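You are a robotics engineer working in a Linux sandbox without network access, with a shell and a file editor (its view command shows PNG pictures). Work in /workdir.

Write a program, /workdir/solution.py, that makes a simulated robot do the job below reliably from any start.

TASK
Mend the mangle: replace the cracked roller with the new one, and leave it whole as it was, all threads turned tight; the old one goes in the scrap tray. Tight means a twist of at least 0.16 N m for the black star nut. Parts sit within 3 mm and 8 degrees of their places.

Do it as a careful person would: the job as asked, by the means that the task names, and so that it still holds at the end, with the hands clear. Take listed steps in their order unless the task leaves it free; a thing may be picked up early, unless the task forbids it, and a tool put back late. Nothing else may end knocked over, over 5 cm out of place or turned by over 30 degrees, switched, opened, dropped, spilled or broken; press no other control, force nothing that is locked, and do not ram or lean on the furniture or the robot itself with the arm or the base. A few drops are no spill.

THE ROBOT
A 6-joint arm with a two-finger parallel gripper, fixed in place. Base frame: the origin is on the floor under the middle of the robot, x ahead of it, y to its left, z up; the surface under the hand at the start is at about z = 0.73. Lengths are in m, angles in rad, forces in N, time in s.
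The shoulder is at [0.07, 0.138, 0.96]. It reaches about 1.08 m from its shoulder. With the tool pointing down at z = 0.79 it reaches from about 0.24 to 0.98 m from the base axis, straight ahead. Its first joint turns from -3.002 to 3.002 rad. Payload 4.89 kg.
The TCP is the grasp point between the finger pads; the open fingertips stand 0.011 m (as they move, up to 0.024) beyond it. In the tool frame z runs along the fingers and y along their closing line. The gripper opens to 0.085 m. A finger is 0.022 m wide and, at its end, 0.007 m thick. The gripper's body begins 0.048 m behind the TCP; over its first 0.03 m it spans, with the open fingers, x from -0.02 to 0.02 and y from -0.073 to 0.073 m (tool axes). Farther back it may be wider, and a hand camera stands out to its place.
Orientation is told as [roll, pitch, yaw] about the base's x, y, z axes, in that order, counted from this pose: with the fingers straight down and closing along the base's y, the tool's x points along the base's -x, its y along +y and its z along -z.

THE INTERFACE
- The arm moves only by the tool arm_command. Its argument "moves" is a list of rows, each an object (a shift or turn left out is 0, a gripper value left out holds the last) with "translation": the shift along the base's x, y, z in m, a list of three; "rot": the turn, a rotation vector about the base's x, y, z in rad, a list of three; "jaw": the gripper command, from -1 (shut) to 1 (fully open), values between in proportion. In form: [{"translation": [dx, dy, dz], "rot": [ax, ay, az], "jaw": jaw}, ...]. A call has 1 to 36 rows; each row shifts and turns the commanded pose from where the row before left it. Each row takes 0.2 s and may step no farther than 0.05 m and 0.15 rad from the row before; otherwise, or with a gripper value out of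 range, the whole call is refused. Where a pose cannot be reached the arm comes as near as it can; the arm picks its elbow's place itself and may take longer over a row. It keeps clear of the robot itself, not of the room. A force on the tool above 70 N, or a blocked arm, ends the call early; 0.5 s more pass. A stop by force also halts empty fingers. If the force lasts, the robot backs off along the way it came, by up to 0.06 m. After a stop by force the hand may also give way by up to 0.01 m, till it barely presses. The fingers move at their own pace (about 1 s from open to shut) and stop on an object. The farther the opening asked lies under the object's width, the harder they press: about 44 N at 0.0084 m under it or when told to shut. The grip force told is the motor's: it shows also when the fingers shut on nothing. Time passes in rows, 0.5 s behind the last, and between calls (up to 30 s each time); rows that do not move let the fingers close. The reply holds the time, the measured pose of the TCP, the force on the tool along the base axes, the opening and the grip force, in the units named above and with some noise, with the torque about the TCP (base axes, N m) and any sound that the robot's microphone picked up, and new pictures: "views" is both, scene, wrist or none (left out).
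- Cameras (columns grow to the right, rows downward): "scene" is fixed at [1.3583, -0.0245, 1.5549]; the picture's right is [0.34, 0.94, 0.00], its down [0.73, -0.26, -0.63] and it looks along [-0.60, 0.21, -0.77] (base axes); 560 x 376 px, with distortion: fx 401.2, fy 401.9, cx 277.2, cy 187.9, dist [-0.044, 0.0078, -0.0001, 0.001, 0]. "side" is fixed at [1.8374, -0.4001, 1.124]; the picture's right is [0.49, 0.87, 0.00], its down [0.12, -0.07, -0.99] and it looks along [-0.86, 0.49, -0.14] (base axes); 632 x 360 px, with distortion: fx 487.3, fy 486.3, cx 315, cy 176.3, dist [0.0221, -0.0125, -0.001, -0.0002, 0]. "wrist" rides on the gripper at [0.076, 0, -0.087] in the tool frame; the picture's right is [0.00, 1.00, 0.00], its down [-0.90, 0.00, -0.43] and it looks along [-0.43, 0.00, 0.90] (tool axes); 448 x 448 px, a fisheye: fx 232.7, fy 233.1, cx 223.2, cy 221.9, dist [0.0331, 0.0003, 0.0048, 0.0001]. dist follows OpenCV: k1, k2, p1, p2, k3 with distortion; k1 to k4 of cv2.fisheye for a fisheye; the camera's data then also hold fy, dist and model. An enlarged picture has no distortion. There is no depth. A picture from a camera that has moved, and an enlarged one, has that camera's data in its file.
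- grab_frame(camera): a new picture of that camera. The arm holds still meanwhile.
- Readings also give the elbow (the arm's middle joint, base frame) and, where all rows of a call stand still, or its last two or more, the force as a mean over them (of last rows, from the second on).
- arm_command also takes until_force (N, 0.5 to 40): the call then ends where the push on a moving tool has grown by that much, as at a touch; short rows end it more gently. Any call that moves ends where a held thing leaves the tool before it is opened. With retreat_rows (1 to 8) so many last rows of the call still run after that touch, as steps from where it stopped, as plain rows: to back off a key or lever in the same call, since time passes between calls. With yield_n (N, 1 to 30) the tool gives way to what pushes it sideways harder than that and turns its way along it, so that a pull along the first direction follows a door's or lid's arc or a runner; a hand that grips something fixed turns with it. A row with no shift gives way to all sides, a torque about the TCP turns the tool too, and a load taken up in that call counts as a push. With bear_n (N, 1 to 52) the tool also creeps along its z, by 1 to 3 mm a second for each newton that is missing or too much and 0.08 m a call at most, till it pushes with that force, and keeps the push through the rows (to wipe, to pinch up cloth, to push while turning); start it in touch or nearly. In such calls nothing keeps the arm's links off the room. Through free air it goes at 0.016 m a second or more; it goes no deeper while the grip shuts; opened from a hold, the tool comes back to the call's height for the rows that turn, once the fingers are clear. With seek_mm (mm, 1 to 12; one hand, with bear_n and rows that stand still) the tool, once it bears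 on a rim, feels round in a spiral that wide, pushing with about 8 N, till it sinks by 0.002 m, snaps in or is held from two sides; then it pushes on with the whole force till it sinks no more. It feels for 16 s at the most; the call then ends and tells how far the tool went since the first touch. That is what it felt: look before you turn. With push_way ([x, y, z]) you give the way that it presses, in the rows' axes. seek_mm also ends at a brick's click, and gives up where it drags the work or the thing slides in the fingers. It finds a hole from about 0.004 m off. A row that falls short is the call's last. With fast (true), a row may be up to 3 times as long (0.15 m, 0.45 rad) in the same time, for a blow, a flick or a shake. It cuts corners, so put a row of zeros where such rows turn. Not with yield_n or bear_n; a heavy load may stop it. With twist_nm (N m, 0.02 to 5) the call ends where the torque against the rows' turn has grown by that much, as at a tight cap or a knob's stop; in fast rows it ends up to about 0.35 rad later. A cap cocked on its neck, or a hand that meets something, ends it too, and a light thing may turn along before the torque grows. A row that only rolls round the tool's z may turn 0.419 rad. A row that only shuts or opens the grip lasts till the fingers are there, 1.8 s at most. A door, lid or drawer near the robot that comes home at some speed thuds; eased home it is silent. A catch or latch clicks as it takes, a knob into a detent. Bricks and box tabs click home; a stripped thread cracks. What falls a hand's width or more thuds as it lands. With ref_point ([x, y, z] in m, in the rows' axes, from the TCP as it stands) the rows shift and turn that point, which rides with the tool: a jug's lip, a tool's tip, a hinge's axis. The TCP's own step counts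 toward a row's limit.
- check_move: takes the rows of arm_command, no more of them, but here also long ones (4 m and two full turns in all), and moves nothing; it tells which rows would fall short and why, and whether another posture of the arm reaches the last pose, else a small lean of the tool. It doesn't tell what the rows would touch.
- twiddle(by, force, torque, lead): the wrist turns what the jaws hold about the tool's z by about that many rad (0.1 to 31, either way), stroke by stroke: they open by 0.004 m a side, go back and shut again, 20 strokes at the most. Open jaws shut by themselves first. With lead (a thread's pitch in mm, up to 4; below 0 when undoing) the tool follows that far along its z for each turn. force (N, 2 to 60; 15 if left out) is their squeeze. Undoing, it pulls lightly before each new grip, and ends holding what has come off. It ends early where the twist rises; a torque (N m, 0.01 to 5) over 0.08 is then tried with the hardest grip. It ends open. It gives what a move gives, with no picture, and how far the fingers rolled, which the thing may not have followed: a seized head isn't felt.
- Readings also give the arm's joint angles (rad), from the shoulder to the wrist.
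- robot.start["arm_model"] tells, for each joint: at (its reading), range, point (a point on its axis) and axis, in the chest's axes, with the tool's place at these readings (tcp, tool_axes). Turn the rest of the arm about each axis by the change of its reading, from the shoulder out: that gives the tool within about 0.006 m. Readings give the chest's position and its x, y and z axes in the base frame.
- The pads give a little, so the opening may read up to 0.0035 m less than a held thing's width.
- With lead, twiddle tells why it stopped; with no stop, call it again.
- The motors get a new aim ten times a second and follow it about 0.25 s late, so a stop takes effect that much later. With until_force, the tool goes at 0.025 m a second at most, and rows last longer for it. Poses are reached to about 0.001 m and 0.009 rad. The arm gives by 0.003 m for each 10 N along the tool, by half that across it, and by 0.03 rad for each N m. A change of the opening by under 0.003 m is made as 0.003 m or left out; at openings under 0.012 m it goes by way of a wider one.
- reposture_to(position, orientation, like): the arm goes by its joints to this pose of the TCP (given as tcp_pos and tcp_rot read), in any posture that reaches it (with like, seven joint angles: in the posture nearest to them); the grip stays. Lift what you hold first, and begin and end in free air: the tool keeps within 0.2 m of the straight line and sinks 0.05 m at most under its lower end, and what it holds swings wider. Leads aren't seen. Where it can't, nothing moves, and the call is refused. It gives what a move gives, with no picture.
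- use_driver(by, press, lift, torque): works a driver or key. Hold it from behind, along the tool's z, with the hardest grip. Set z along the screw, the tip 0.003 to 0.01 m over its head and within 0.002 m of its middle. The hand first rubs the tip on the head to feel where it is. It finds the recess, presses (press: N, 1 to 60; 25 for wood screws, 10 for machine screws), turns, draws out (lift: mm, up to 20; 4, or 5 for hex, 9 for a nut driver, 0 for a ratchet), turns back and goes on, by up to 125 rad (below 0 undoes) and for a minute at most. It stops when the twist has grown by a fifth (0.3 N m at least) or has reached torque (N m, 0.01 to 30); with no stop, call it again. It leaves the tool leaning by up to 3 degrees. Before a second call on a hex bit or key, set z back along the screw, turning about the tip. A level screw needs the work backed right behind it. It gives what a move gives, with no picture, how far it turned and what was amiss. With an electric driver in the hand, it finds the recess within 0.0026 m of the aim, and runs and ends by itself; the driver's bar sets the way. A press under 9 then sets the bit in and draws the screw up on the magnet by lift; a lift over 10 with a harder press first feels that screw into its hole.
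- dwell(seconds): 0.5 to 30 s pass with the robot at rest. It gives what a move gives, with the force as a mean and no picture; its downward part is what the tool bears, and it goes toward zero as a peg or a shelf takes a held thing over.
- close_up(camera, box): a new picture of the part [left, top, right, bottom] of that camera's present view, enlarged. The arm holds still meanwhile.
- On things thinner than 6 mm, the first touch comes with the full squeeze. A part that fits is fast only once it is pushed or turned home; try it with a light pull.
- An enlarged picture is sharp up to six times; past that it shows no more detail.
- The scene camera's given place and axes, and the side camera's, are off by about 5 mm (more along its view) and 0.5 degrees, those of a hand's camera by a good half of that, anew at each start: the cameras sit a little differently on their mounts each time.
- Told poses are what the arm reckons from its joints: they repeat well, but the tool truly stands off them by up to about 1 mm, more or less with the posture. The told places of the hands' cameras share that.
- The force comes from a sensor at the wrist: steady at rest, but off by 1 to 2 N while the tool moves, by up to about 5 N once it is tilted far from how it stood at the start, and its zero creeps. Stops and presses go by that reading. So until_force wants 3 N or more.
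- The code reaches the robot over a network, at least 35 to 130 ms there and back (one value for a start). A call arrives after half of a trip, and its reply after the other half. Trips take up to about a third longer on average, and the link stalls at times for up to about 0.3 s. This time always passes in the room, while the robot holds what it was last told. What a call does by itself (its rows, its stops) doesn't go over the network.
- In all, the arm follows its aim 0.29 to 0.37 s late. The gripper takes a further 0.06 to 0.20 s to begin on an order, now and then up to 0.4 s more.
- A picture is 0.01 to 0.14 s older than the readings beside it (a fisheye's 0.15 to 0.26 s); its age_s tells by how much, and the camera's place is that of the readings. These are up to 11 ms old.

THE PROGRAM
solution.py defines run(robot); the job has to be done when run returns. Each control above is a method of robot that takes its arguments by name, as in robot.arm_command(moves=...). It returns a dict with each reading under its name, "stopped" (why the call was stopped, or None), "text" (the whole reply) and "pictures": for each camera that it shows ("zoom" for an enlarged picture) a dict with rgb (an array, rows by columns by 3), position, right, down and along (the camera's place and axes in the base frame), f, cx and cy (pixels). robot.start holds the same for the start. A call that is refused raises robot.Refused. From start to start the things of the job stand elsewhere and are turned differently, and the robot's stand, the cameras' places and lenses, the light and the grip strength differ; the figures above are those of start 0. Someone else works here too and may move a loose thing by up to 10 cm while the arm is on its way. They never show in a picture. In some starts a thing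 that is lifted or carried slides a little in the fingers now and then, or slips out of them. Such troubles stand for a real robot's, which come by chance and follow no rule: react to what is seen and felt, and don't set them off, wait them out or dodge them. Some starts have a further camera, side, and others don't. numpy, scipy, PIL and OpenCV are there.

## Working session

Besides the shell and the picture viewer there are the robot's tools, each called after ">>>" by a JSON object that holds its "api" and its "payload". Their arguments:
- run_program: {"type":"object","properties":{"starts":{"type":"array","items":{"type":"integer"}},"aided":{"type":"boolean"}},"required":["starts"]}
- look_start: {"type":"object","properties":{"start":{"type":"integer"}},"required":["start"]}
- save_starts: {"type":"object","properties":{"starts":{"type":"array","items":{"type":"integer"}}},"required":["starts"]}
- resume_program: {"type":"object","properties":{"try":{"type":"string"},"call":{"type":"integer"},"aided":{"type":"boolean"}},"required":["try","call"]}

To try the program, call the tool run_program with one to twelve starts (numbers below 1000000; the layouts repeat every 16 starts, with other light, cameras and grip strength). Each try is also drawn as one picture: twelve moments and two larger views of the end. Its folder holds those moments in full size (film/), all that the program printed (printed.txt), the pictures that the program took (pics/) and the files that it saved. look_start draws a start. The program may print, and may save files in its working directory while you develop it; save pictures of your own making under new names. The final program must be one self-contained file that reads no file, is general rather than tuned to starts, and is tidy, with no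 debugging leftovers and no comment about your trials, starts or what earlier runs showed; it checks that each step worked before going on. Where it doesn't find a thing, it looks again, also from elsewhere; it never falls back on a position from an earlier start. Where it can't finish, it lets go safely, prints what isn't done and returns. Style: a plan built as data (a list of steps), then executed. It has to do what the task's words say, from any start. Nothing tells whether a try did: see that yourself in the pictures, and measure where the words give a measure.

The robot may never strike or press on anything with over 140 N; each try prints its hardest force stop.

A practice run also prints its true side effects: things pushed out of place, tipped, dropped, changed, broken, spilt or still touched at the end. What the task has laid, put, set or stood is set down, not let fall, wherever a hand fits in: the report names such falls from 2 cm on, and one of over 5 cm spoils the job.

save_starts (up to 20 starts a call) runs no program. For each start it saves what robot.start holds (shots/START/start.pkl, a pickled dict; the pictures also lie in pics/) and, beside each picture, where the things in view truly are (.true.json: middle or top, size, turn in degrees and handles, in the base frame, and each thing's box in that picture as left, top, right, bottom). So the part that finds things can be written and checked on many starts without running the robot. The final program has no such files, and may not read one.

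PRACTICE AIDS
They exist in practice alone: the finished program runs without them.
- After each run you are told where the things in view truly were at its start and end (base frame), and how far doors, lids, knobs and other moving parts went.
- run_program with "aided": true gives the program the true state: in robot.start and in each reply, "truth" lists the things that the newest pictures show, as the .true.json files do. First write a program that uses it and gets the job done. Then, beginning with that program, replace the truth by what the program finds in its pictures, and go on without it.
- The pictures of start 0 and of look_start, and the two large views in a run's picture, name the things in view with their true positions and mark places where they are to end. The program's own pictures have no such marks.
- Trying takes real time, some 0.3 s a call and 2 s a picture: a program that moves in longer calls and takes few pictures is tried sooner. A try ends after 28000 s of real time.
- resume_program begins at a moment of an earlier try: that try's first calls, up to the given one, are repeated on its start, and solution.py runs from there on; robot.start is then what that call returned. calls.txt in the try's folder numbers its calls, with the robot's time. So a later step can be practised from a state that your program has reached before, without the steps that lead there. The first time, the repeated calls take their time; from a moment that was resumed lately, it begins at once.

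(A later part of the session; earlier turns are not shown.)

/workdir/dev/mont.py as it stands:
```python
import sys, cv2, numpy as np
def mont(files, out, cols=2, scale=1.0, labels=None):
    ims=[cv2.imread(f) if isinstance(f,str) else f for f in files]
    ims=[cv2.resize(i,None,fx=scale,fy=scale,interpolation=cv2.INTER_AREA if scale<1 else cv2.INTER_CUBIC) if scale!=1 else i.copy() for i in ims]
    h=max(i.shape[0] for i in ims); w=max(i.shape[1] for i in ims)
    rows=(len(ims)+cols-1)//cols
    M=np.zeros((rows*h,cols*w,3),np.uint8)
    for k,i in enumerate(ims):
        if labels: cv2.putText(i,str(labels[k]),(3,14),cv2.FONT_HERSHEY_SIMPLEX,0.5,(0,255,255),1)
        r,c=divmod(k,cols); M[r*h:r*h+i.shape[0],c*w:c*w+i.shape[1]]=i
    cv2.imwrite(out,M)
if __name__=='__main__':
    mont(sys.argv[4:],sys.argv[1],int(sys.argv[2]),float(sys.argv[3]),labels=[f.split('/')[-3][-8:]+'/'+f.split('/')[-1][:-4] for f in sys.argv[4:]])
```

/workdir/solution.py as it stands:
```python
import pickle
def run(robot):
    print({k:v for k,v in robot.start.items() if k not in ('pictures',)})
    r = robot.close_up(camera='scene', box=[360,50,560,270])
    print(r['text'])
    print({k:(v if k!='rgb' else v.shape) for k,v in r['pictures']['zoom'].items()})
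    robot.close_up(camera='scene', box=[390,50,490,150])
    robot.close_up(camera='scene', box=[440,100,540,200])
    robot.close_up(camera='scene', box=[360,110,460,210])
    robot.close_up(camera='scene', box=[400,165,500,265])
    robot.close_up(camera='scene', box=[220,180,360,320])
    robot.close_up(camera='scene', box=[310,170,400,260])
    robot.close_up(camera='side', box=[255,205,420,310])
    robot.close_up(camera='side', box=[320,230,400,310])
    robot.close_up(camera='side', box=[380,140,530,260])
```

View /workdir/dev/m.png

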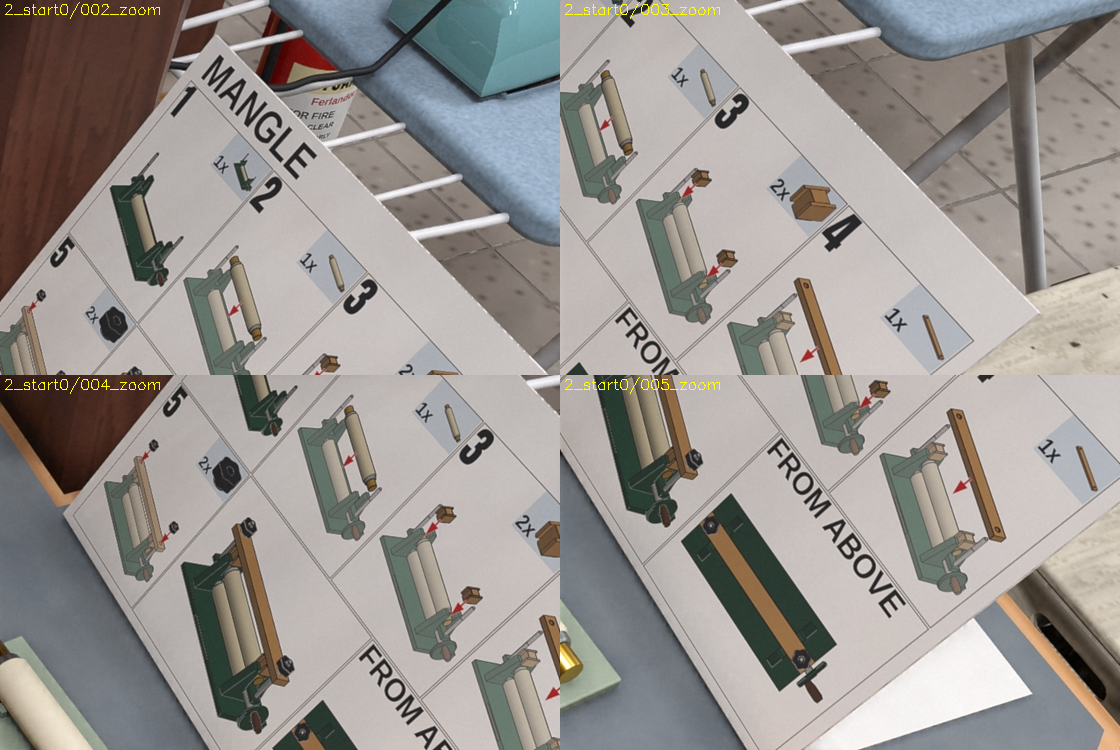

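View /workdir/dev/m2.png

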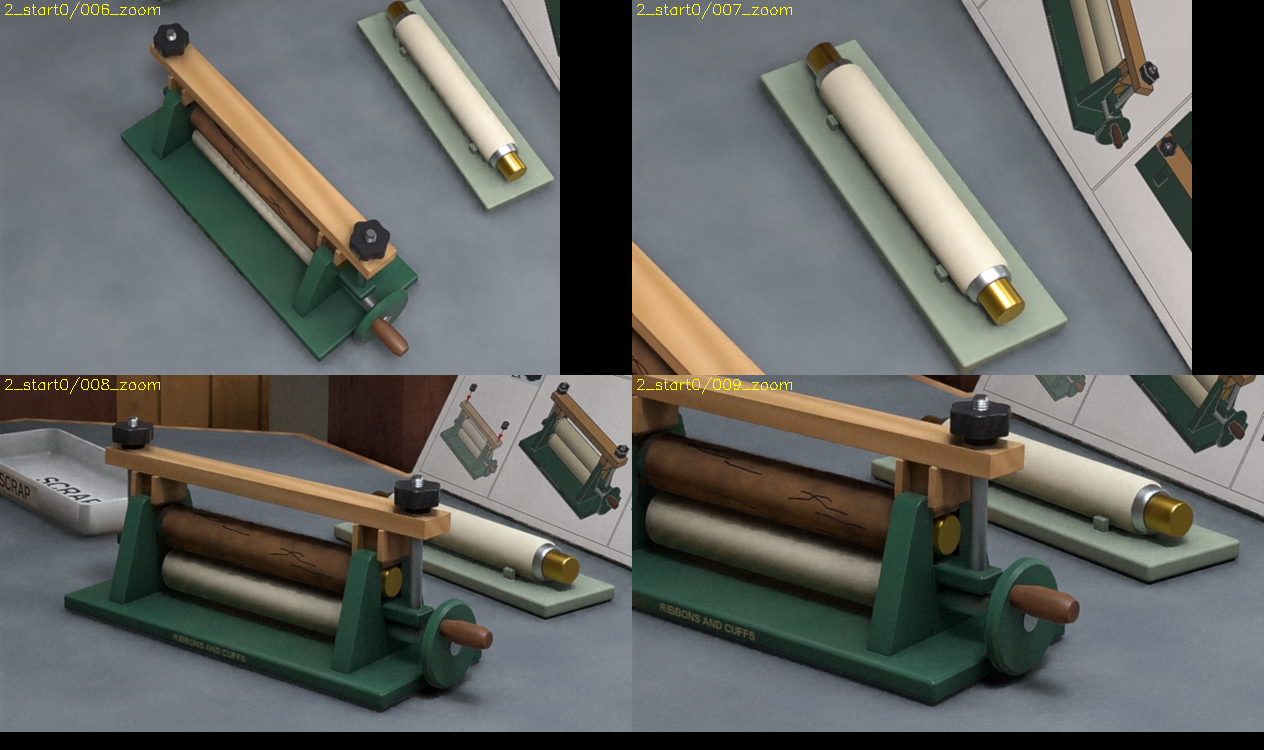

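```bash
cd /workdir && python3 dev/mont.py dev/m.png 3 1 shots/{0,1,2,3,4,5,6,7,8}/pics/000_scene.png; python3 dev/mont.py dev/m2.png 3 1 shots/{9,10,11,12,13,14,15}/pics/000_scene.png;  python3 dev/mont.py dev/m3.png 4 0.9 shots/{0,1,2,3,4,5,6,7,8,9,10,11,12,13,14,15}/pics/000_wrist.png; python3 - <<'EOF'
import pickle, json, numpy as np
for s in range(16):
    st=pickle.load(open(f'shots/{s}/start.pkl','rb'))
    print('---',s, st['tcp_pos'], st['tcp_rot'], st['chest position'], list(st['pictures'].keys()), st['pictures']['scene']['position'], st['pictures']['scene']['rgb'].shape, st['pictures']['scene']['f'], st['pictures']['wrist']['rgb'].shape,st['pictures']['wrist']['f'], st['pictures']['wrist']['position']-np.array(st['tcp_pos']), st['pictures']['wrist'].get('model'))
    for t in json.load(open(f'shots/{s}/pics/000_scene.true.json'))['things']:
        if 'top' in t: continue
        print('   ',t['name'],t['centre'],t.get('size'),t.get('yaw'),t.get('tilt'),t.get('foot_top_z'))
EOF
```

```text
--- 0 [0.5521, 0.097, 1.0538] [0.0, 0.0, 0.0] [0.0, -0.0, 0.9599] ['scene', 'wrist', 'side'] [ 1.3583 -0.0245  1.5549] (376, 560, 3) 401.2 (448, 448, 3) 232.7 [-0.0766  0.      0.0865] fisheye
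    mangle [0.951, 0.149, 0.795] [0.315, 0.11, 0.13] 20.0 0 [0.73, 0.86]
    new roller [0.885, 0.344, 0.757] [0.208, 0.03, 0.03] 6.0 0 [0.742, 0.772]
    pressure block [0.84, 0.11, 0.813] [0.023, 0.032, 0.026] 20.0 3 [0.799, 0.827]
    pressure block [1.019, 0.173, 0.812] [0.023, 0.032, 0.026] 20.0 3 [0.799, 0.826]
    wooden spring bar [0.929, 0.142, 0.832] [0.27, 0.028, 0.012] 20.0 3 [0.825, 0.838]
    black star nut [0.817, 0.102, 0.846] [0.03, 0.03, 0.016] 20.0 0 [0.838, 0.854]
    black star nut [1.043, 0.182, 0.846] [0.03, 0.03, 0.016] 20.0 0 [0.838, 0.854]
    cracked roller [0.93, 0.141, 0.79] [0.208, 0.03, 0.03] 20.0 1 [0.774, 0.805]
    scrap tray [0.557, 0.166, 0.745] [0.25, 0.1, 0.03] 3.0 0 [0.73, 0.76]
    airer winch crank [0.68, 0.499, 1.155] None None None None
--- 1 [0.1077, -0.5503, 1.1196] [-0.002, 0.0, 0.0] [-0.0, -0.0001, 0.96] ['scene', 'wrist', 'side'] [0.7617 0.4039 1.9694] (376, 560, 3) 479.4 (448, 448, 3) 232.7 [-0.0771  0.0004  0.0862] fisheye
    mangle [0.441, -0.433, 0.795] [0.315, 0.11, 0.13] -173.0 0 [0.73, 0.86]
    new roller [0.658, -0.511, 0.757] [0.208, 0.03, 0.03] -136.0 0 [0.742, 0.772]
    pressure block [0.557, -0.418, 0.813] [0.023, 0.032, 0.026] -173.0 3 [0.799, 0.827]
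    pressure block [0.369, -0.442, 0.812] [0.023, 0.032, 0.026] -173.0 3 [0.799, 0.826]
    wooden spring bar [0.463, -0.431, 0.832] [0.27, 0.028, 0.012] -173.0 3 [0.825, 0.838]
    black star nut [0.582, -0.415, 0.846] [0.03, 0.03, 0.016] -173.0 0 [0.838, 0.854]
    black star nut [0.344, -0.445, 0.846] [0.03, 0.03, 0.016] -173.0 0 [0.838, 0.854]
    cracked roller [0.463, -0.43, 0.79] [0.208, 0.03, 0.03] -173.0 1 [0.774, 0.805]
--- 2 [0.4277, -0.0789, 1.0662] [0.0, 0.0, 0.0] [0.0001, 0.0001, 0.9599] ['scene', 'wrist', 'side'] [-0.0387  0.2443  1.6116] (376, 560, 3) 429.9 (448, 448, 3) 232.7 [-0.077   0.0005  0.0862] fisheye
    mangle [0.758, 0.091, 0.795] [0.315, 0.11, 0.13] -54.0 0 [0.73, 0.86]
    new roller [0.812, 0.298, 0.757] [0.208, 0.03, 0.03] -65.0 0 [0.742, 0.772]
    pressure block [0.69, 0.187, 0.813] [0.023, 0.032, 0.026] -54.0 3 [0.799, 0.827]
    pressure block [0.8, 0.032, 0.812] [0.023, 0.032, 0.026] -54.0 3 [0.799, 0.826]
    wooden spring bar [0.746, 0.11, 0.832] [0.27, 0.028, 0.012] -54.0 3 [0.825, 0.838]
    black star nut [0.676, 0.207, 0.846] [0.03, 0.03, 0.016] -54.0 0 [0.838, 0.854]
    black star nut [0.815, 0.012, 0.846] [0.03, 0.03, 0.016] -54.0 0 [0.838, 0.854]
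    cracked roller [0.745, 0.109, 0.79] [0.208, 0.03, 0.03] -54.0 1 [0.774, 0.805]
--- 3 [0.4079, 0.2696, 1.1432] [0.0, 0.002, 0.002] [0.0, 0.0001, 0.9599] ['scene', 'wrist', 'side'] [ 0.1605 -0.4318  1.3991] (376, 560, 3) 423.1 (448, 448, 3) 232.7 [-0.0769  0.      0.0865] fisheye
    mangle [0.966, 0.053, 0.795] [0.315, 0.11, 0.13] 10.0 0 [0.73, 0.86]
    new roller [0.913, 0.235, 0.757] [0.208, 0.03, 0.03] -10.0 0 [0.742, 0.772]
    pressure block [0.85, 0.033, 0.813] [0.023, 0.032, 0.026] 10.0 3 [0.799, 0.827]
    pressure block [1.038, 0.065, 0.812] [0.023, 0.032, 0.026] 10.0 3 [0.799, 0.826]
    wooden spring bar [0.944, 0.05, 0.832] [0.27, 0.028, 0.012] 10.0 3 [0.825, 0.838]
    black star nut [0.826, 0.029, 0.846] [0.03, 0.03, 0.016] 10.0 0 [0.838, 0.854]
    black star nut [1.062, 0.069, 0.846] [0.03, 0.03, 0.016] 10.0 0 [0.838, 0.854]
    cracked roller [0.944, 0.049, 0.79] [0.208, 0.03, 0.03] 10.0 1 [0.774, 0.805]
    airer winch crank [0.68, 0.399, 1.155] None None None None
--- 4 [0.2702, 0.3745, 1.1268] [0.0, 0.0, -0.003] [0.0001, -0.0001, 0.9601] ['scene', 'wrist', 'side'] [0.3125 0.1767 1.7763] (376, 560, 3) 466.3 (448, 448, 3) 232.7 [-0.0771  0.0005  0.0861] fisheye
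    mangle [0.709, 0.163, 0.795] [0.315, 0.11, 0.13] -64.0 0 [0.73, 0.86]
    new roller [0.852, 0.302, 0.757] [0.208, 0.03, 0.03] -38.0 0 [0.742, 0.772]
    pressure block [0.657, 0.268, 0.813] [0.023, 0.032, 0.026] -64.0 3 [0.799, 0.827]
    pressure block [0.741, 0.098, 0.812] [0.023, 0.032, 0.026] -64.0 3 [0.799, 0.826]
    wooden spring bar [0.7, 0.183, 0.832] [0.27, 0.028, 0.012] -64.0 3 [0.825, 0.838]
    black star nut [0.646, 0.29, 0.846] [0.03, 0.03, 0.016] -64.0 0 [0.838, 0.854]
    black star nut [0.752, 0.075, 0.846] [0.03, 0.03, 0.016] -64.0 0 [0.838, 0.854]
    cracked roller [0.699, 0.183, 0.79] [0.208, 0.03, 0.03] -64.0 1 [0.774, 0.805]
--- 5 [0.3223, 0.3068, 1.1084] [0.0, -0.002, 0.002] [-0.0001, 0.0001, 0.9602] ['scene', 'wrist', 'side'] [ 0.9766 -0.18    1.6092] (376, 560, 3) 376.9 (448, 448, 3) 232.7 [-0.0774  0.      0.0863] fisheye
    mangle [0.787, 0.152, 0.795] [0.315, 0.11, 0.13] 0.0 0 [0.73, 0.86]
    new roller [0.882, 0.385, 0.757] [0.208, 0.03, 0.03] -31.0 0 [0.742, 0.772]
    pressure block [0.669, 0.151, 0.813] [0.023, 0.032, 0.026] 0.0 3 [0.799, 0.827]
    pressure block [0.859, 0.152, 0.812] [0.023, 0.032, 0.026] 0.0 3 [0.799, 0.826]
    wooden spring bar [0.764, 0.152, 0.832] [0.27, 0.028, 0.012] 0.0 3 [0.825, 0.838]
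    black star nut [0.644, 0.151, 0.846] [0.03, 0.03, 0.016] 0.0 0 [0.838, 0.854]
    black star nut [0.884, 0.152, 0.846] [0.03, 0.03, 0.016] 0.0 0 [0.838, 0.854]
    cracked roller [0.764, 0.151, 0.79] [0.208, 0.03, 0.03] 0.0 1 [0.774, 0.805]
--- 6 [0.5239, 0.276, 1.1212] [0.0, -0.002, 0.0] [-0.0, -0.0001, 0.96] ['scene', 'wrist', 'side'] [0.9825 0.4624 1.5805] (376, 560, 3) 437.1 (448, 448, 3) 232.7 [-0.0775  0.0002  0.0861] fisheye
    mangle [0.498, 0.638, 0.795] [0.315, 0.11, 0.13] 32.0 0 [0.73, 0.86]
    new roller [0.472, 0.83, 0.757] [0.208, 0.03, 0.03] 3.0 0 [0.742, 0.772]
    pressure block [0.399, 0.575, 0.813] [0.023, 0.032, 0.026] 32.0 3 [0.799, 0.827]
    pressure block [0.56, 0.676, 0.812] [0.023, 0.032, 0.026] 32.0 3 [0.799, 0.826]
    wooden spring bar [0.479, 0.627, 0.832] [0.27, 0.028, 0.012] 32.0 3 [0.825, 0.838]
    black star nut [0.378, 0.562, 0.846] [0.03, 0.03, 0.016] 32.0 0 [0.838, 0.854]
    black star nut [0.581, 0.69, 0.846] [0.03, 0.03, 0.016] 32.0 0 [0.838, 0.854]
    cracked roller [0.479, 0.625, 0.79] [0.208, 0.03, 0.03] 32.0 1 [0.774, 0.805]
--- 7 [0.1674, -0.4912, 1.0741] [0.0, 0.0, 0.0] [0.0, -0.0001, 0.9601] ['scene', 'wrist', 'side'] [0.7392 0.2439 1.4463] (376, 560, 3) 369.3 (448, 448, 3) 232.7 [-0.077   0.0002  0.0861] fisheye
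    mangle [0.387, -0.575, 0.795] [0.315, 0.11, 0.13] -141.0 0 [0.73, 0.86]
    new roller [0.603, -0.668, 0.757] [0.208, 0.03, 0.03] -138.0 0 [0.742, 0.772]
    pressure block [0.479, -0.501, 0.813] [0.023, 0.032, 0.026] -141.0 3 [0.799, 0.827]
    pressure block [0.33, -0.62, 0.812] [0.023, 0.032, 0.026] -141.0 3 [0.799, 0.826]
    wooden spring bar [0.405, -0.561, 0.832] [0.27, 0.028, 0.012] -141.0 3 [0.825, 0.838]
    black star nut [0.498, -0.486, 0.846] [0.03, 0.03, 0.016] -141.0 0 [0.838, 0.854]
    black star nut [0.311, -0.636, 0.846] [0.03, 0.03, 0.016] -141.0 0 [0.838, 0.854]
    cracked roller [0.404, -0.56, 0.79] [0.208, 0.03, 0.03] -141.0 1 [0.774, 0.805]
--- 8 [0.4044, 0.3289, 1.1356] [0.0, 0.0, 0.0] [-0.0, 0.0, 0.9599] ['scene', 'wrist', 'side'] [ 1.4112 -0.7764  1.7217] (376, 560, 3) 479.4 (448, 448, 3) 232.7 [-0.0772  0.0004  0.0858] fisheye
    mangle [0.878, -0.037, 0.795] [0.315, 0.11, 0.13] -29.0 0 [0.73, 0.86]
    new roller [0.855, 0.153, 0.757] [0.208, 0.03, 0.03] -8.0 0 [0.742, 0.772]
    pressure block [0.774, 0.019, 0.813] [0.023, 0.032, 0.026] -29.0 3 [0.799, 0.827]
    pressure block [0.941, -0.072, 0.812] [0.023, 0.032, 0.026] -29.0 3 [0.799, 0.826]
    wooden spring bar [0.858, -0.026, 0.832] [0.27, 0.028, 0.012] -29.0 3 [0.825, 0.838]
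    black star nut [0.752, 0.031, 0.846] [0.03, 0.03, 0.016] -29.0 0 [0.838, 0.854]
    black star nut [0.963, -0.084, 0.846] [0.03, 0.03, 0.016] -29.0 0 [0.838, 0.854]
    cracked roller [0.858, -0.027, 0.79] [0.208, 0.03, 0.03] -29.0 1 [0.774, 0.805]
    airer winch crank [0.68, 0.349, 1.155] None None None None
    iron cord [0.576, 0.575, 0.921] None None None None
--- 9 [0.4259, 0.3643, 1.1375] [-0.002, 0.0, 0.0] [0.0, 0.0001, 0.9601] ['scene', 'wrist', 'side'] [ 1.3249 -0.2236  1.6869] (376, 560, 3) 333.3 (448, 448, 3) 232.7 [-0.0769  0.0003  0.0865] fisheye
    mangle [0.931, -0.038, 0.795] [0.315, 0.11, 0.13] 15.0 0 [0.73, 0.86]
    new roller [0.95, 0.178, 0.757] [0.208, 0.03, 0.03] 24.0 0 [0.742, 0.772]
    pressure block [0.817, -0.069, 0.813] [0.023, 0.032, 0.026] 15.0 3 [0.799, 0.827]
    pressure block [1.001, -0.019, 0.812] [0.023, 0.032, 0.026] 15.0 3 [0.799, 0.826]
    wooden spring bar [0.909, -0.043, 0.832] [0.27, 0.028, 0.012] 15.0 3 [0.825, 0.838]
    black star nut [0.793, -0.076, 0.846] [0.03, 0.03, 0.016] 15.0 0 [0.838, 0.854]
    black star nut [1.025, -0.012, 0.846] [0.03, 0.03, 0.016] 15.0 0 [0.838, 0.854]
    cracked roller [0.909, -0.044, 0.79] [0.208, 0.03, 0.03] 15.0 1 [0.774, 0.805]
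    airer winch crank [0.73, 0.349, 1.155] None None None None
    iron cord [0.626, 0.575, 0.921] None None None None
--- 10 [0.3664, -0.4269, 1.0906] [0.0, 0.0, 0.0] [-0.0001, 0.0001, 0.9601] ['scene', 'wrist', 'side'] [0.7865 0.6126 1.5739] (376, 560, 3) 479.4 (448, 448, 3) 232.7 [-0.077   0.0002  0.0863] fisheye
    mangle [0.364, -0.558, 0.795] [0.315, 0.11, 0.13] -156.0 0 [0.73, 0.86]
    new roller [0.577, -0.63, 0.757] [0.208, 0.03, 0.03] -155.0 0 [0.742, 0.772]
    pressure block [0.471, -0.511, 0.813] [0.023, 0.032, 0.026] -156.0 3 [0.799, 0.827]
    pressure block [0.297, -0.586, 0.812] [0.023, 0.032, 0.026] -156.0 3 [0.799, 0.826]
    wooden spring bar [0.385, -0.549, 0.832] [0.27, 0.028, 0.012] -157.0 3 [0.825, 0.838]
    black star nut [0.494, -0.501, 0.846] [0.03, 0.03, 0.016] -156.0 0 [0.838, 0.854]
    black star nut [0.274, -0.596, 0.846] [0.03, 0.03, 0.016] -156.0 0 [0.838, 0.854]
    cracked roller [0.384, -0.548, 0.79] [0.208, 0.03, 0.03] -156.0 1 [0.774, 0.805]
--- 11 [0.4278, 0.2451, 1.1147] [0.0, 0.0, 0.0] [-0.0002, -0.0001, 0.9599] ['scene', 'wrist', 'side'] [ 0.0606 -0.259   1.437 ] (376, 560, 3) 405.1 (448, 448, 3) 232.7 [-0.077   0.0004  0.0865] fisheye
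    mangle [0.906, 0.028, 0.795] [0.315, 0.11, 0.13] -17.0 0 [0.73, 0.86]
    new roller [0.872, 0.241, 0.757] [0.208, 0.03, 0.03] 3.0 0 [0.742, 0.772]
    pressure block [0.794, 0.063, 0.813] [0.023, 0.032, 0.026] -17.0 3 [0.799, 0.827]
    pressure block [0.975, 0.007, 0.812] [0.023, 0.032, 0.026] -17.0 3 [0.799, 0.826]
    wooden spring bar [0.885, 0.035, 0.832] [0.27, 0.028, 0.012] -17.0 3 [0.825, 0.838]
    black star nut [0.77, 0.07, 0.846] [0.03, 0.03, 0.016] -17.0 0 [0.838, 0.854]
    black star nut [0.999, -0.001, 0.846] [0.03, 0.03, 0.016] -17.0 0 [0.838, 0.854]
    cracked roller [0.884, 0.034, 0.79] [0.208, 0.03, 0.03] -17.0 1 [0.774, 0.805]
    airer winch crank [0.68, 0.399, 1.155] None None None None
    scrap tray [0.539, 0.098, 0.745] [0.25, 0.1, 0.03] -7.0 0 [0.73, 0.76]
--- 12 [0.3923, -0.1811, 1.1061] [0.0, 0.0, 0.0] [0.0, -0.0001, 0.9601] ['scene', 'wrist', 'side'] [-0.3582 -0.6502  1.1518] (376, 560, 3) 479.4 (448, 448, 3) 232.7 [-7.71e-02 -1.00e-04  8.65e-02] fisheye
    mangle [0.9, -0.066, 0.795] [0.315, 0.11, 0.13] -13.0 0 [0.73, 0.86]
    new roller [0.912, 0.18, 0.757] [0.208, 0.03, 0.03] 9.0 0 [0.742, 0.772]
    pressure block [0.785, -0.04, 0.813] [0.023, 0.032, 0.026] -13.0 3 [0.799, 0.827]
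    pressure block [0.97, -0.082, 0.812] [0.023, 0.032, 0.026] -13.0 3 [0.799, 0.826]
    wooden spring bar [0.878, -0.06, 0.832] [0.27, 0.028, 0.012] -13.0 3 [0.825, 0.838]
    black star nut [0.761, -0.035, 0.846] [0.03, 0.03, 0.016] -13.0 0 [0.838, 0.854]
    black star nut [0.995, -0.088, 0.846] [0.03, 0.03, 0.016] -13.0 0 [0.838, 0.854]
    cracked roller [0.878, -0.062, 0.79] [0.208, 0.03, 0.03] -13.0 1 [0.774, 0.805]
    scrap tray [0.542, 0.025, 0.745] [0.25, 0.1, 0.03] -20.0 0 [0.73, 0.76]
--- 13 [0.3409, 0.4405, 1.0916] [0.0, 0.0, 0.002] [-0.0001, 0.0, 0.96] ['scene', 'wrist', 'side'] [1.0985 0.1242 1.5647] (376, 560, 3) 438.7 (448, 448, 3) 232.7 [-0.077   0.0002  0.0863] fisheye
    mangle [0.72, 0.411, 0.795] [0.315, 0.11, 0.13] 1.0 0 [0.73, 0.86]
    new roller [0.661, 0.692, 0.757] [0.208, 0.03, 0.03] 10.0 0 [0.742, 0.772]
    pressure block [0.602, 0.408, 0.813] [0.023, 0.032, 0.026] 1.0 3 [0.799, 0.827]
    pressure block [0.792, 0.412, 0.812] [0.023, 0.032, 0.026] 1.0 3 [0.799, 0.826]
    wooden spring bar [0.697, 0.411, 0.832] [0.27, 0.028, 0.012] 1.0 3 [0.825, 0.838]
    black star nut [0.577, 0.408, 0.846] [0.03, 0.03, 0.016] 1.0 0 [0.838, 0.854]
    black star nut [0.817, 0.413, 0.846] [0.03, 0.03, 0.016] 1.0 0 [0.838, 0.854]
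    cracked roller [0.697, 0.41, 0.79] [0.208, 0.03, 0.03] 1.0 1 [0.774, 0.805]
    scrap tray [0.31, 0.526, 0.745] [0.25, 0.1, 0.03] -21.0 0 [0.73, 0.76]
    airer winch crank [0.43, 0.849, 1.155] None None None None
--- 14 [0.3974, -0.2363, 1.1436] [0.0, 0.0, 0.0] [-0.0001, -0.0, 0.96] ['scene', 'wrist', 'side'] [ 0.0615 -1.138   1.8658] (376, 560, 3) 479.4 (448, 448, 3) 232.7 [-0.0771  0.0002  0.0861] fisheye
    mangle [0.476, -0.637, 0.795] [0.315, 0.11, 0.13] -74.0 0 [0.73, 0.86]
    new roller [0.678, -0.54, 0.757] [0.208, 0.03, 0.03] -82.0 0 [0.742, 0.772]
    pressure block [0.442, -0.524, 0.813] [0.023, 0.032, 0.026] -74.0 3 [0.799, 0.827]
    pressure block [0.496, -0.706, 0.812] [0.023, 0.032, 0.026] -74.0 3 [0.799, 0.826]
    wooden spring bar [0.47, -0.615, 0.832] [0.27, 0.028, 0.012] -74.0 3 [0.825, 0.838]
    black star nut [0.435, -0.5, 0.846] [0.03, 0.03, 0.016] -74.0 0 [0.838, 0.854]
    black star nut [0.503, -0.73, 0.846] [0.03, 0.03, 0.016] -74.0 0 [0.838, 0.854]
    cracked roller [0.469, -0.615, 0.79] [0.208, 0.03, 0.03] -74.0 1 [0.774, 0.805]
    scrap tray [0.553, -0.214, 0.745] [0.25, 0.1, 0.03] -105.0 0 [0.73, 0.76]
--- 15 [0.188, -0.42, 1.0897] [-0.002, 0.0, 0.0] [0.0001, -0.0, 0.9601] ['scene', 'wrist', 'side'] [ 0.0692 -0.994   1.9486] (376, 560, 3) 479.4 (448, 448, 3) 232.7 [-0.0769  0.0005  0.0864] fisheye
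    mangle [0.452, -0.589, 0.795] [0.315, 0.11, 0.13] -86.0 0 [0.73, 0.86]
    new roller [0.666, -0.452, 0.757] [0.208, 0.03, 0.03] -98.0 0 [0.742, 0.772]
    pressure block [0.444, -0.472, 0.813] [0.023, 0.032, 0.026] -86.0 3 [0.799, 0.827]
    pressure block [0.457, -0.661, 0.812] [0.023, 0.032, 0.026] -86.0 3 [0.799, 0.826]
    wooden spring bar [0.451, -0.566, 0.832] [0.27, 0.028, 0.012] -86.0 3 [0.825, 0.838]
    black star nut [0.442, -0.447, 0.846] [0.03, 0.03, 0.016] -86.0 0 [0.838, 0.854]
    black star nut [0.458, -0.686, 0.846] [0.03, 0.03, 0.016] -86.0 0 [0.838, 0.854]
    cracked roller [0.45, -0.566, 0.79] [0.208, 0.03, 0.03] -86.0 1 [0.774, 0.805]
```

View /workdir/dev/m.png

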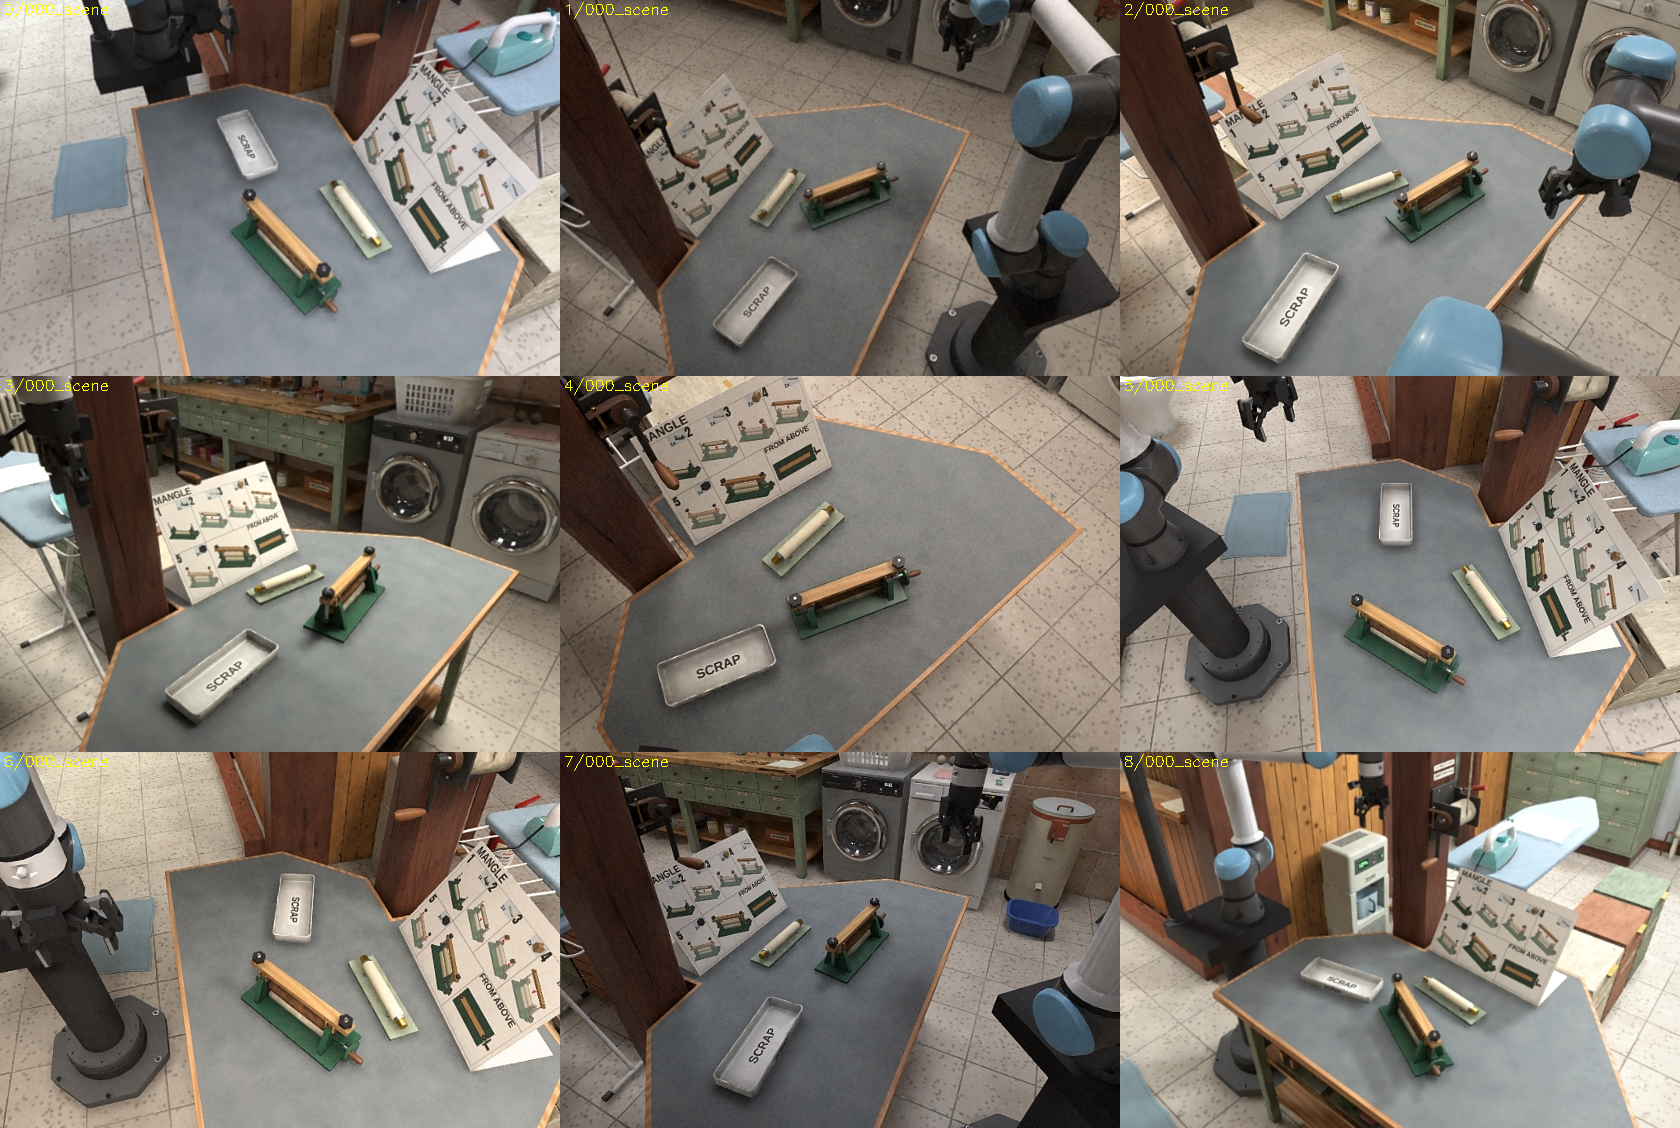

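View /workdir/dev/m2.png

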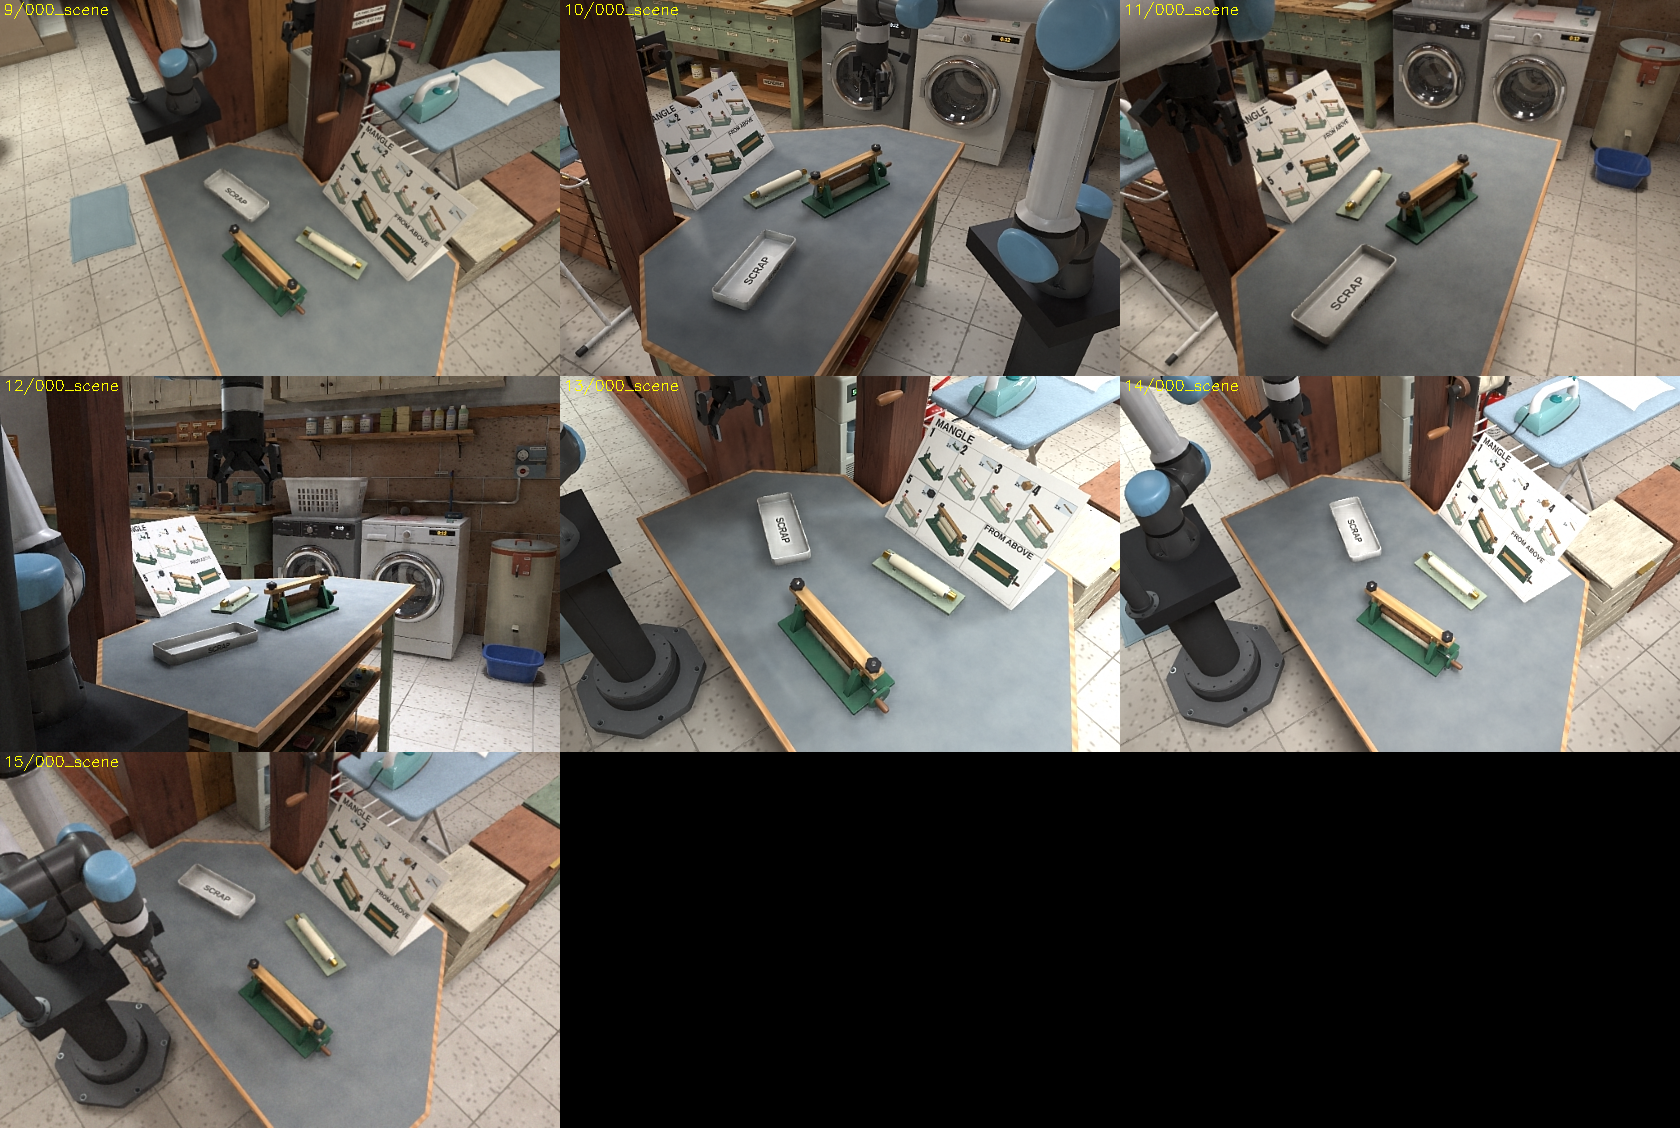

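View /workdir/dev/m3.png

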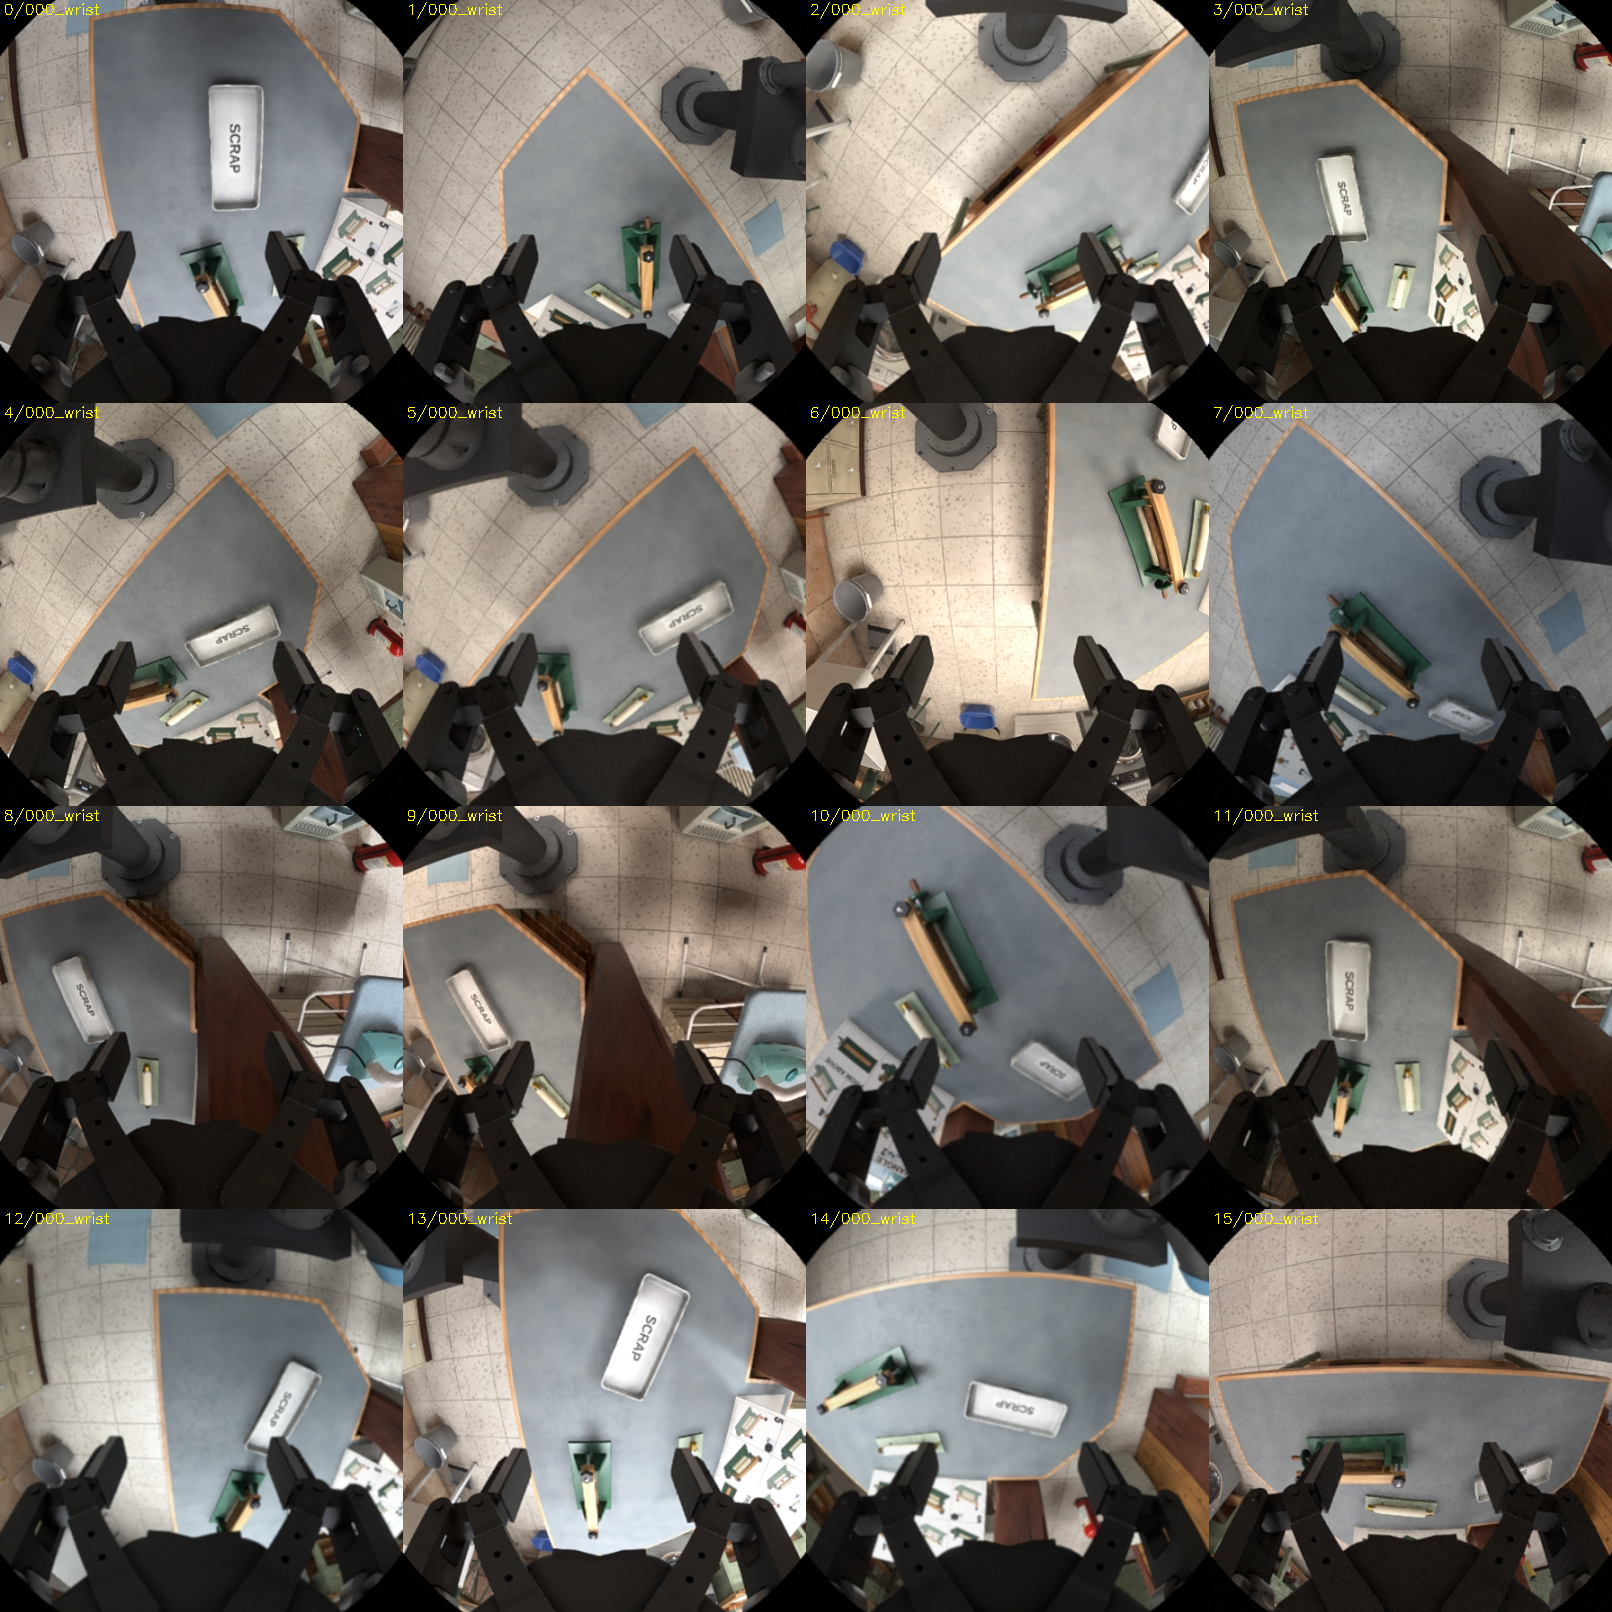

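```bash
cd /workdir && cat > dev/lib0.py <<'EOF'
import numpy as np, cv2, pickle
from scipy.spatial.transform import Rotation as Rot
np.set_printoptions(precision=4, suppress=True, linewidth=150)
R0=np.diag([-1.,1.,-1.])
def rmat(rpy): return Rot.from_euler('xyz',rpy).as_matrix()@R0
def down(yaw): return rmat([0,0,yaw])
class Arm:
    def __init__(s,robot):
        s.robot=robot; s.take(robot.start); s.jaw=1.0; s.n=0
    def take(s,r):
        s.r=r
        if 'tcp_pos' in r:
            s.p=np.array(r['tcp_pos']); s.R=rmat(r['tcp_rot'])
        return r
    def rows(s,p,R=None,step=0.045,rstep=0.14,jaw=None):
        R=s.R if R is None else R
        d=np.asarray(p)-s.p; w=Rot.from_matrix(R@s.R.T).as_rotvec()
        n=int(max(1,np.ceil(np.linalg.norm(d)/step),np.ceil(np.linalg.norm(w)/rstep)))
        row={'translation':(d/n).tolist(),'rot':(w/n).tolist()}
        if jaw is not None: row['jaw']=jaw
        return [dict(row) for _ in range(n)]
    def go(s,p,R=None,step=0.045,jaw=None,**k):
        rows=s.rows(p,R,step,jaw=jaw)
        while rows:
            r=s.take(s.robot.arm_command(moves=rows[:36],**k)); rows=rows[36:]
            if r['stopped']: break
        s.log('go %s'%np.round(p,4)); return r
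    def rel(s,d,step=0.045,**k): return s.go(s.p+np.array(d),None,step,**k)
    def grip(s,w,n=1):
        j=float(np.clip(w/0.085*2-1,-1,1))
        r=s.take(s.robot.arm_command(moves=[{'jaw':j}]*n)); s.log('grip %.4f'%w); return r
    def log(s,m=''):
        r=s.r; print(m,'| t',r['t'],'p',r['tcp_pos'],'rot',r['tcp_rot'],'F',r['wrist_force'],'M',r['moment'],'w',r['gripper_width'],r['grasp_force'],'q6',r['joint angles'][6],'stop',r['stopped'])
    def snap(s,name,cam='wrist',box=None):
        r=s.robot.grab_frame(camera=cam) if box is None else s.robot.close_up(camera=cam,box=box)
        pic=r['pictures'][cam if box is None else 'zoom']
        pickle.dump(dict(pic=pic,p=s.p,R=s.R,truth=r.get('truth'),w=s.r['gripper_width']),open('snap_%s.pkl'%name,'wb'))
        return r
def things(r,name): return [t for t in r['truth'] if t['name']==name]
EOF
cat > dev/mk.sh <<'EOF'
#!/bin/bash
cat /workdir/dev/lib0.py $1 > /workdir/solution.py
EOF
chmod +x dev/mk.sh
cat > dev/e1.py <<'EOF'
def run(robot):
    a=Arm(robot)
    nuts=[np.array(t['centre']) for t in things(robot.start,'black star nut')]
    n=nuts[0]
    a.go([0.55,0.15,1.0],down(0))
    a.go(n+[0,0,0.06],down(0))
    r=a.snap('a'); print(r.keys()); print({k:v for k,v in r['pictures']['wrist'].items() if k!='rgb'})
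    r=a.snap('b',box=[164,160,284,280]); print(r['text']); print({k:(v if k!='rgb' else v.shape) for k,v in r['pictures']['zoom'].items()})
    a.grip(0.05)
    a.go(n+[0,0,0.012],down(0),step=0.01)
    a.snap('c')
    a.grip(0.02)
    a.snap('d')
    for k in range(4):
        r=a.take(robot.twiddle(by=-6.28,force=20,torque=0.6,lead=-1.0)); print(r['text']); 
        rr=a.snap('e%d'%k); print(things(rr,'black star nut'), things(rr,'mangle'))
        if r['grasp_force']>5: break
EOF
dev/mk.sh dev/e1.py
```

```text
(no output)
```

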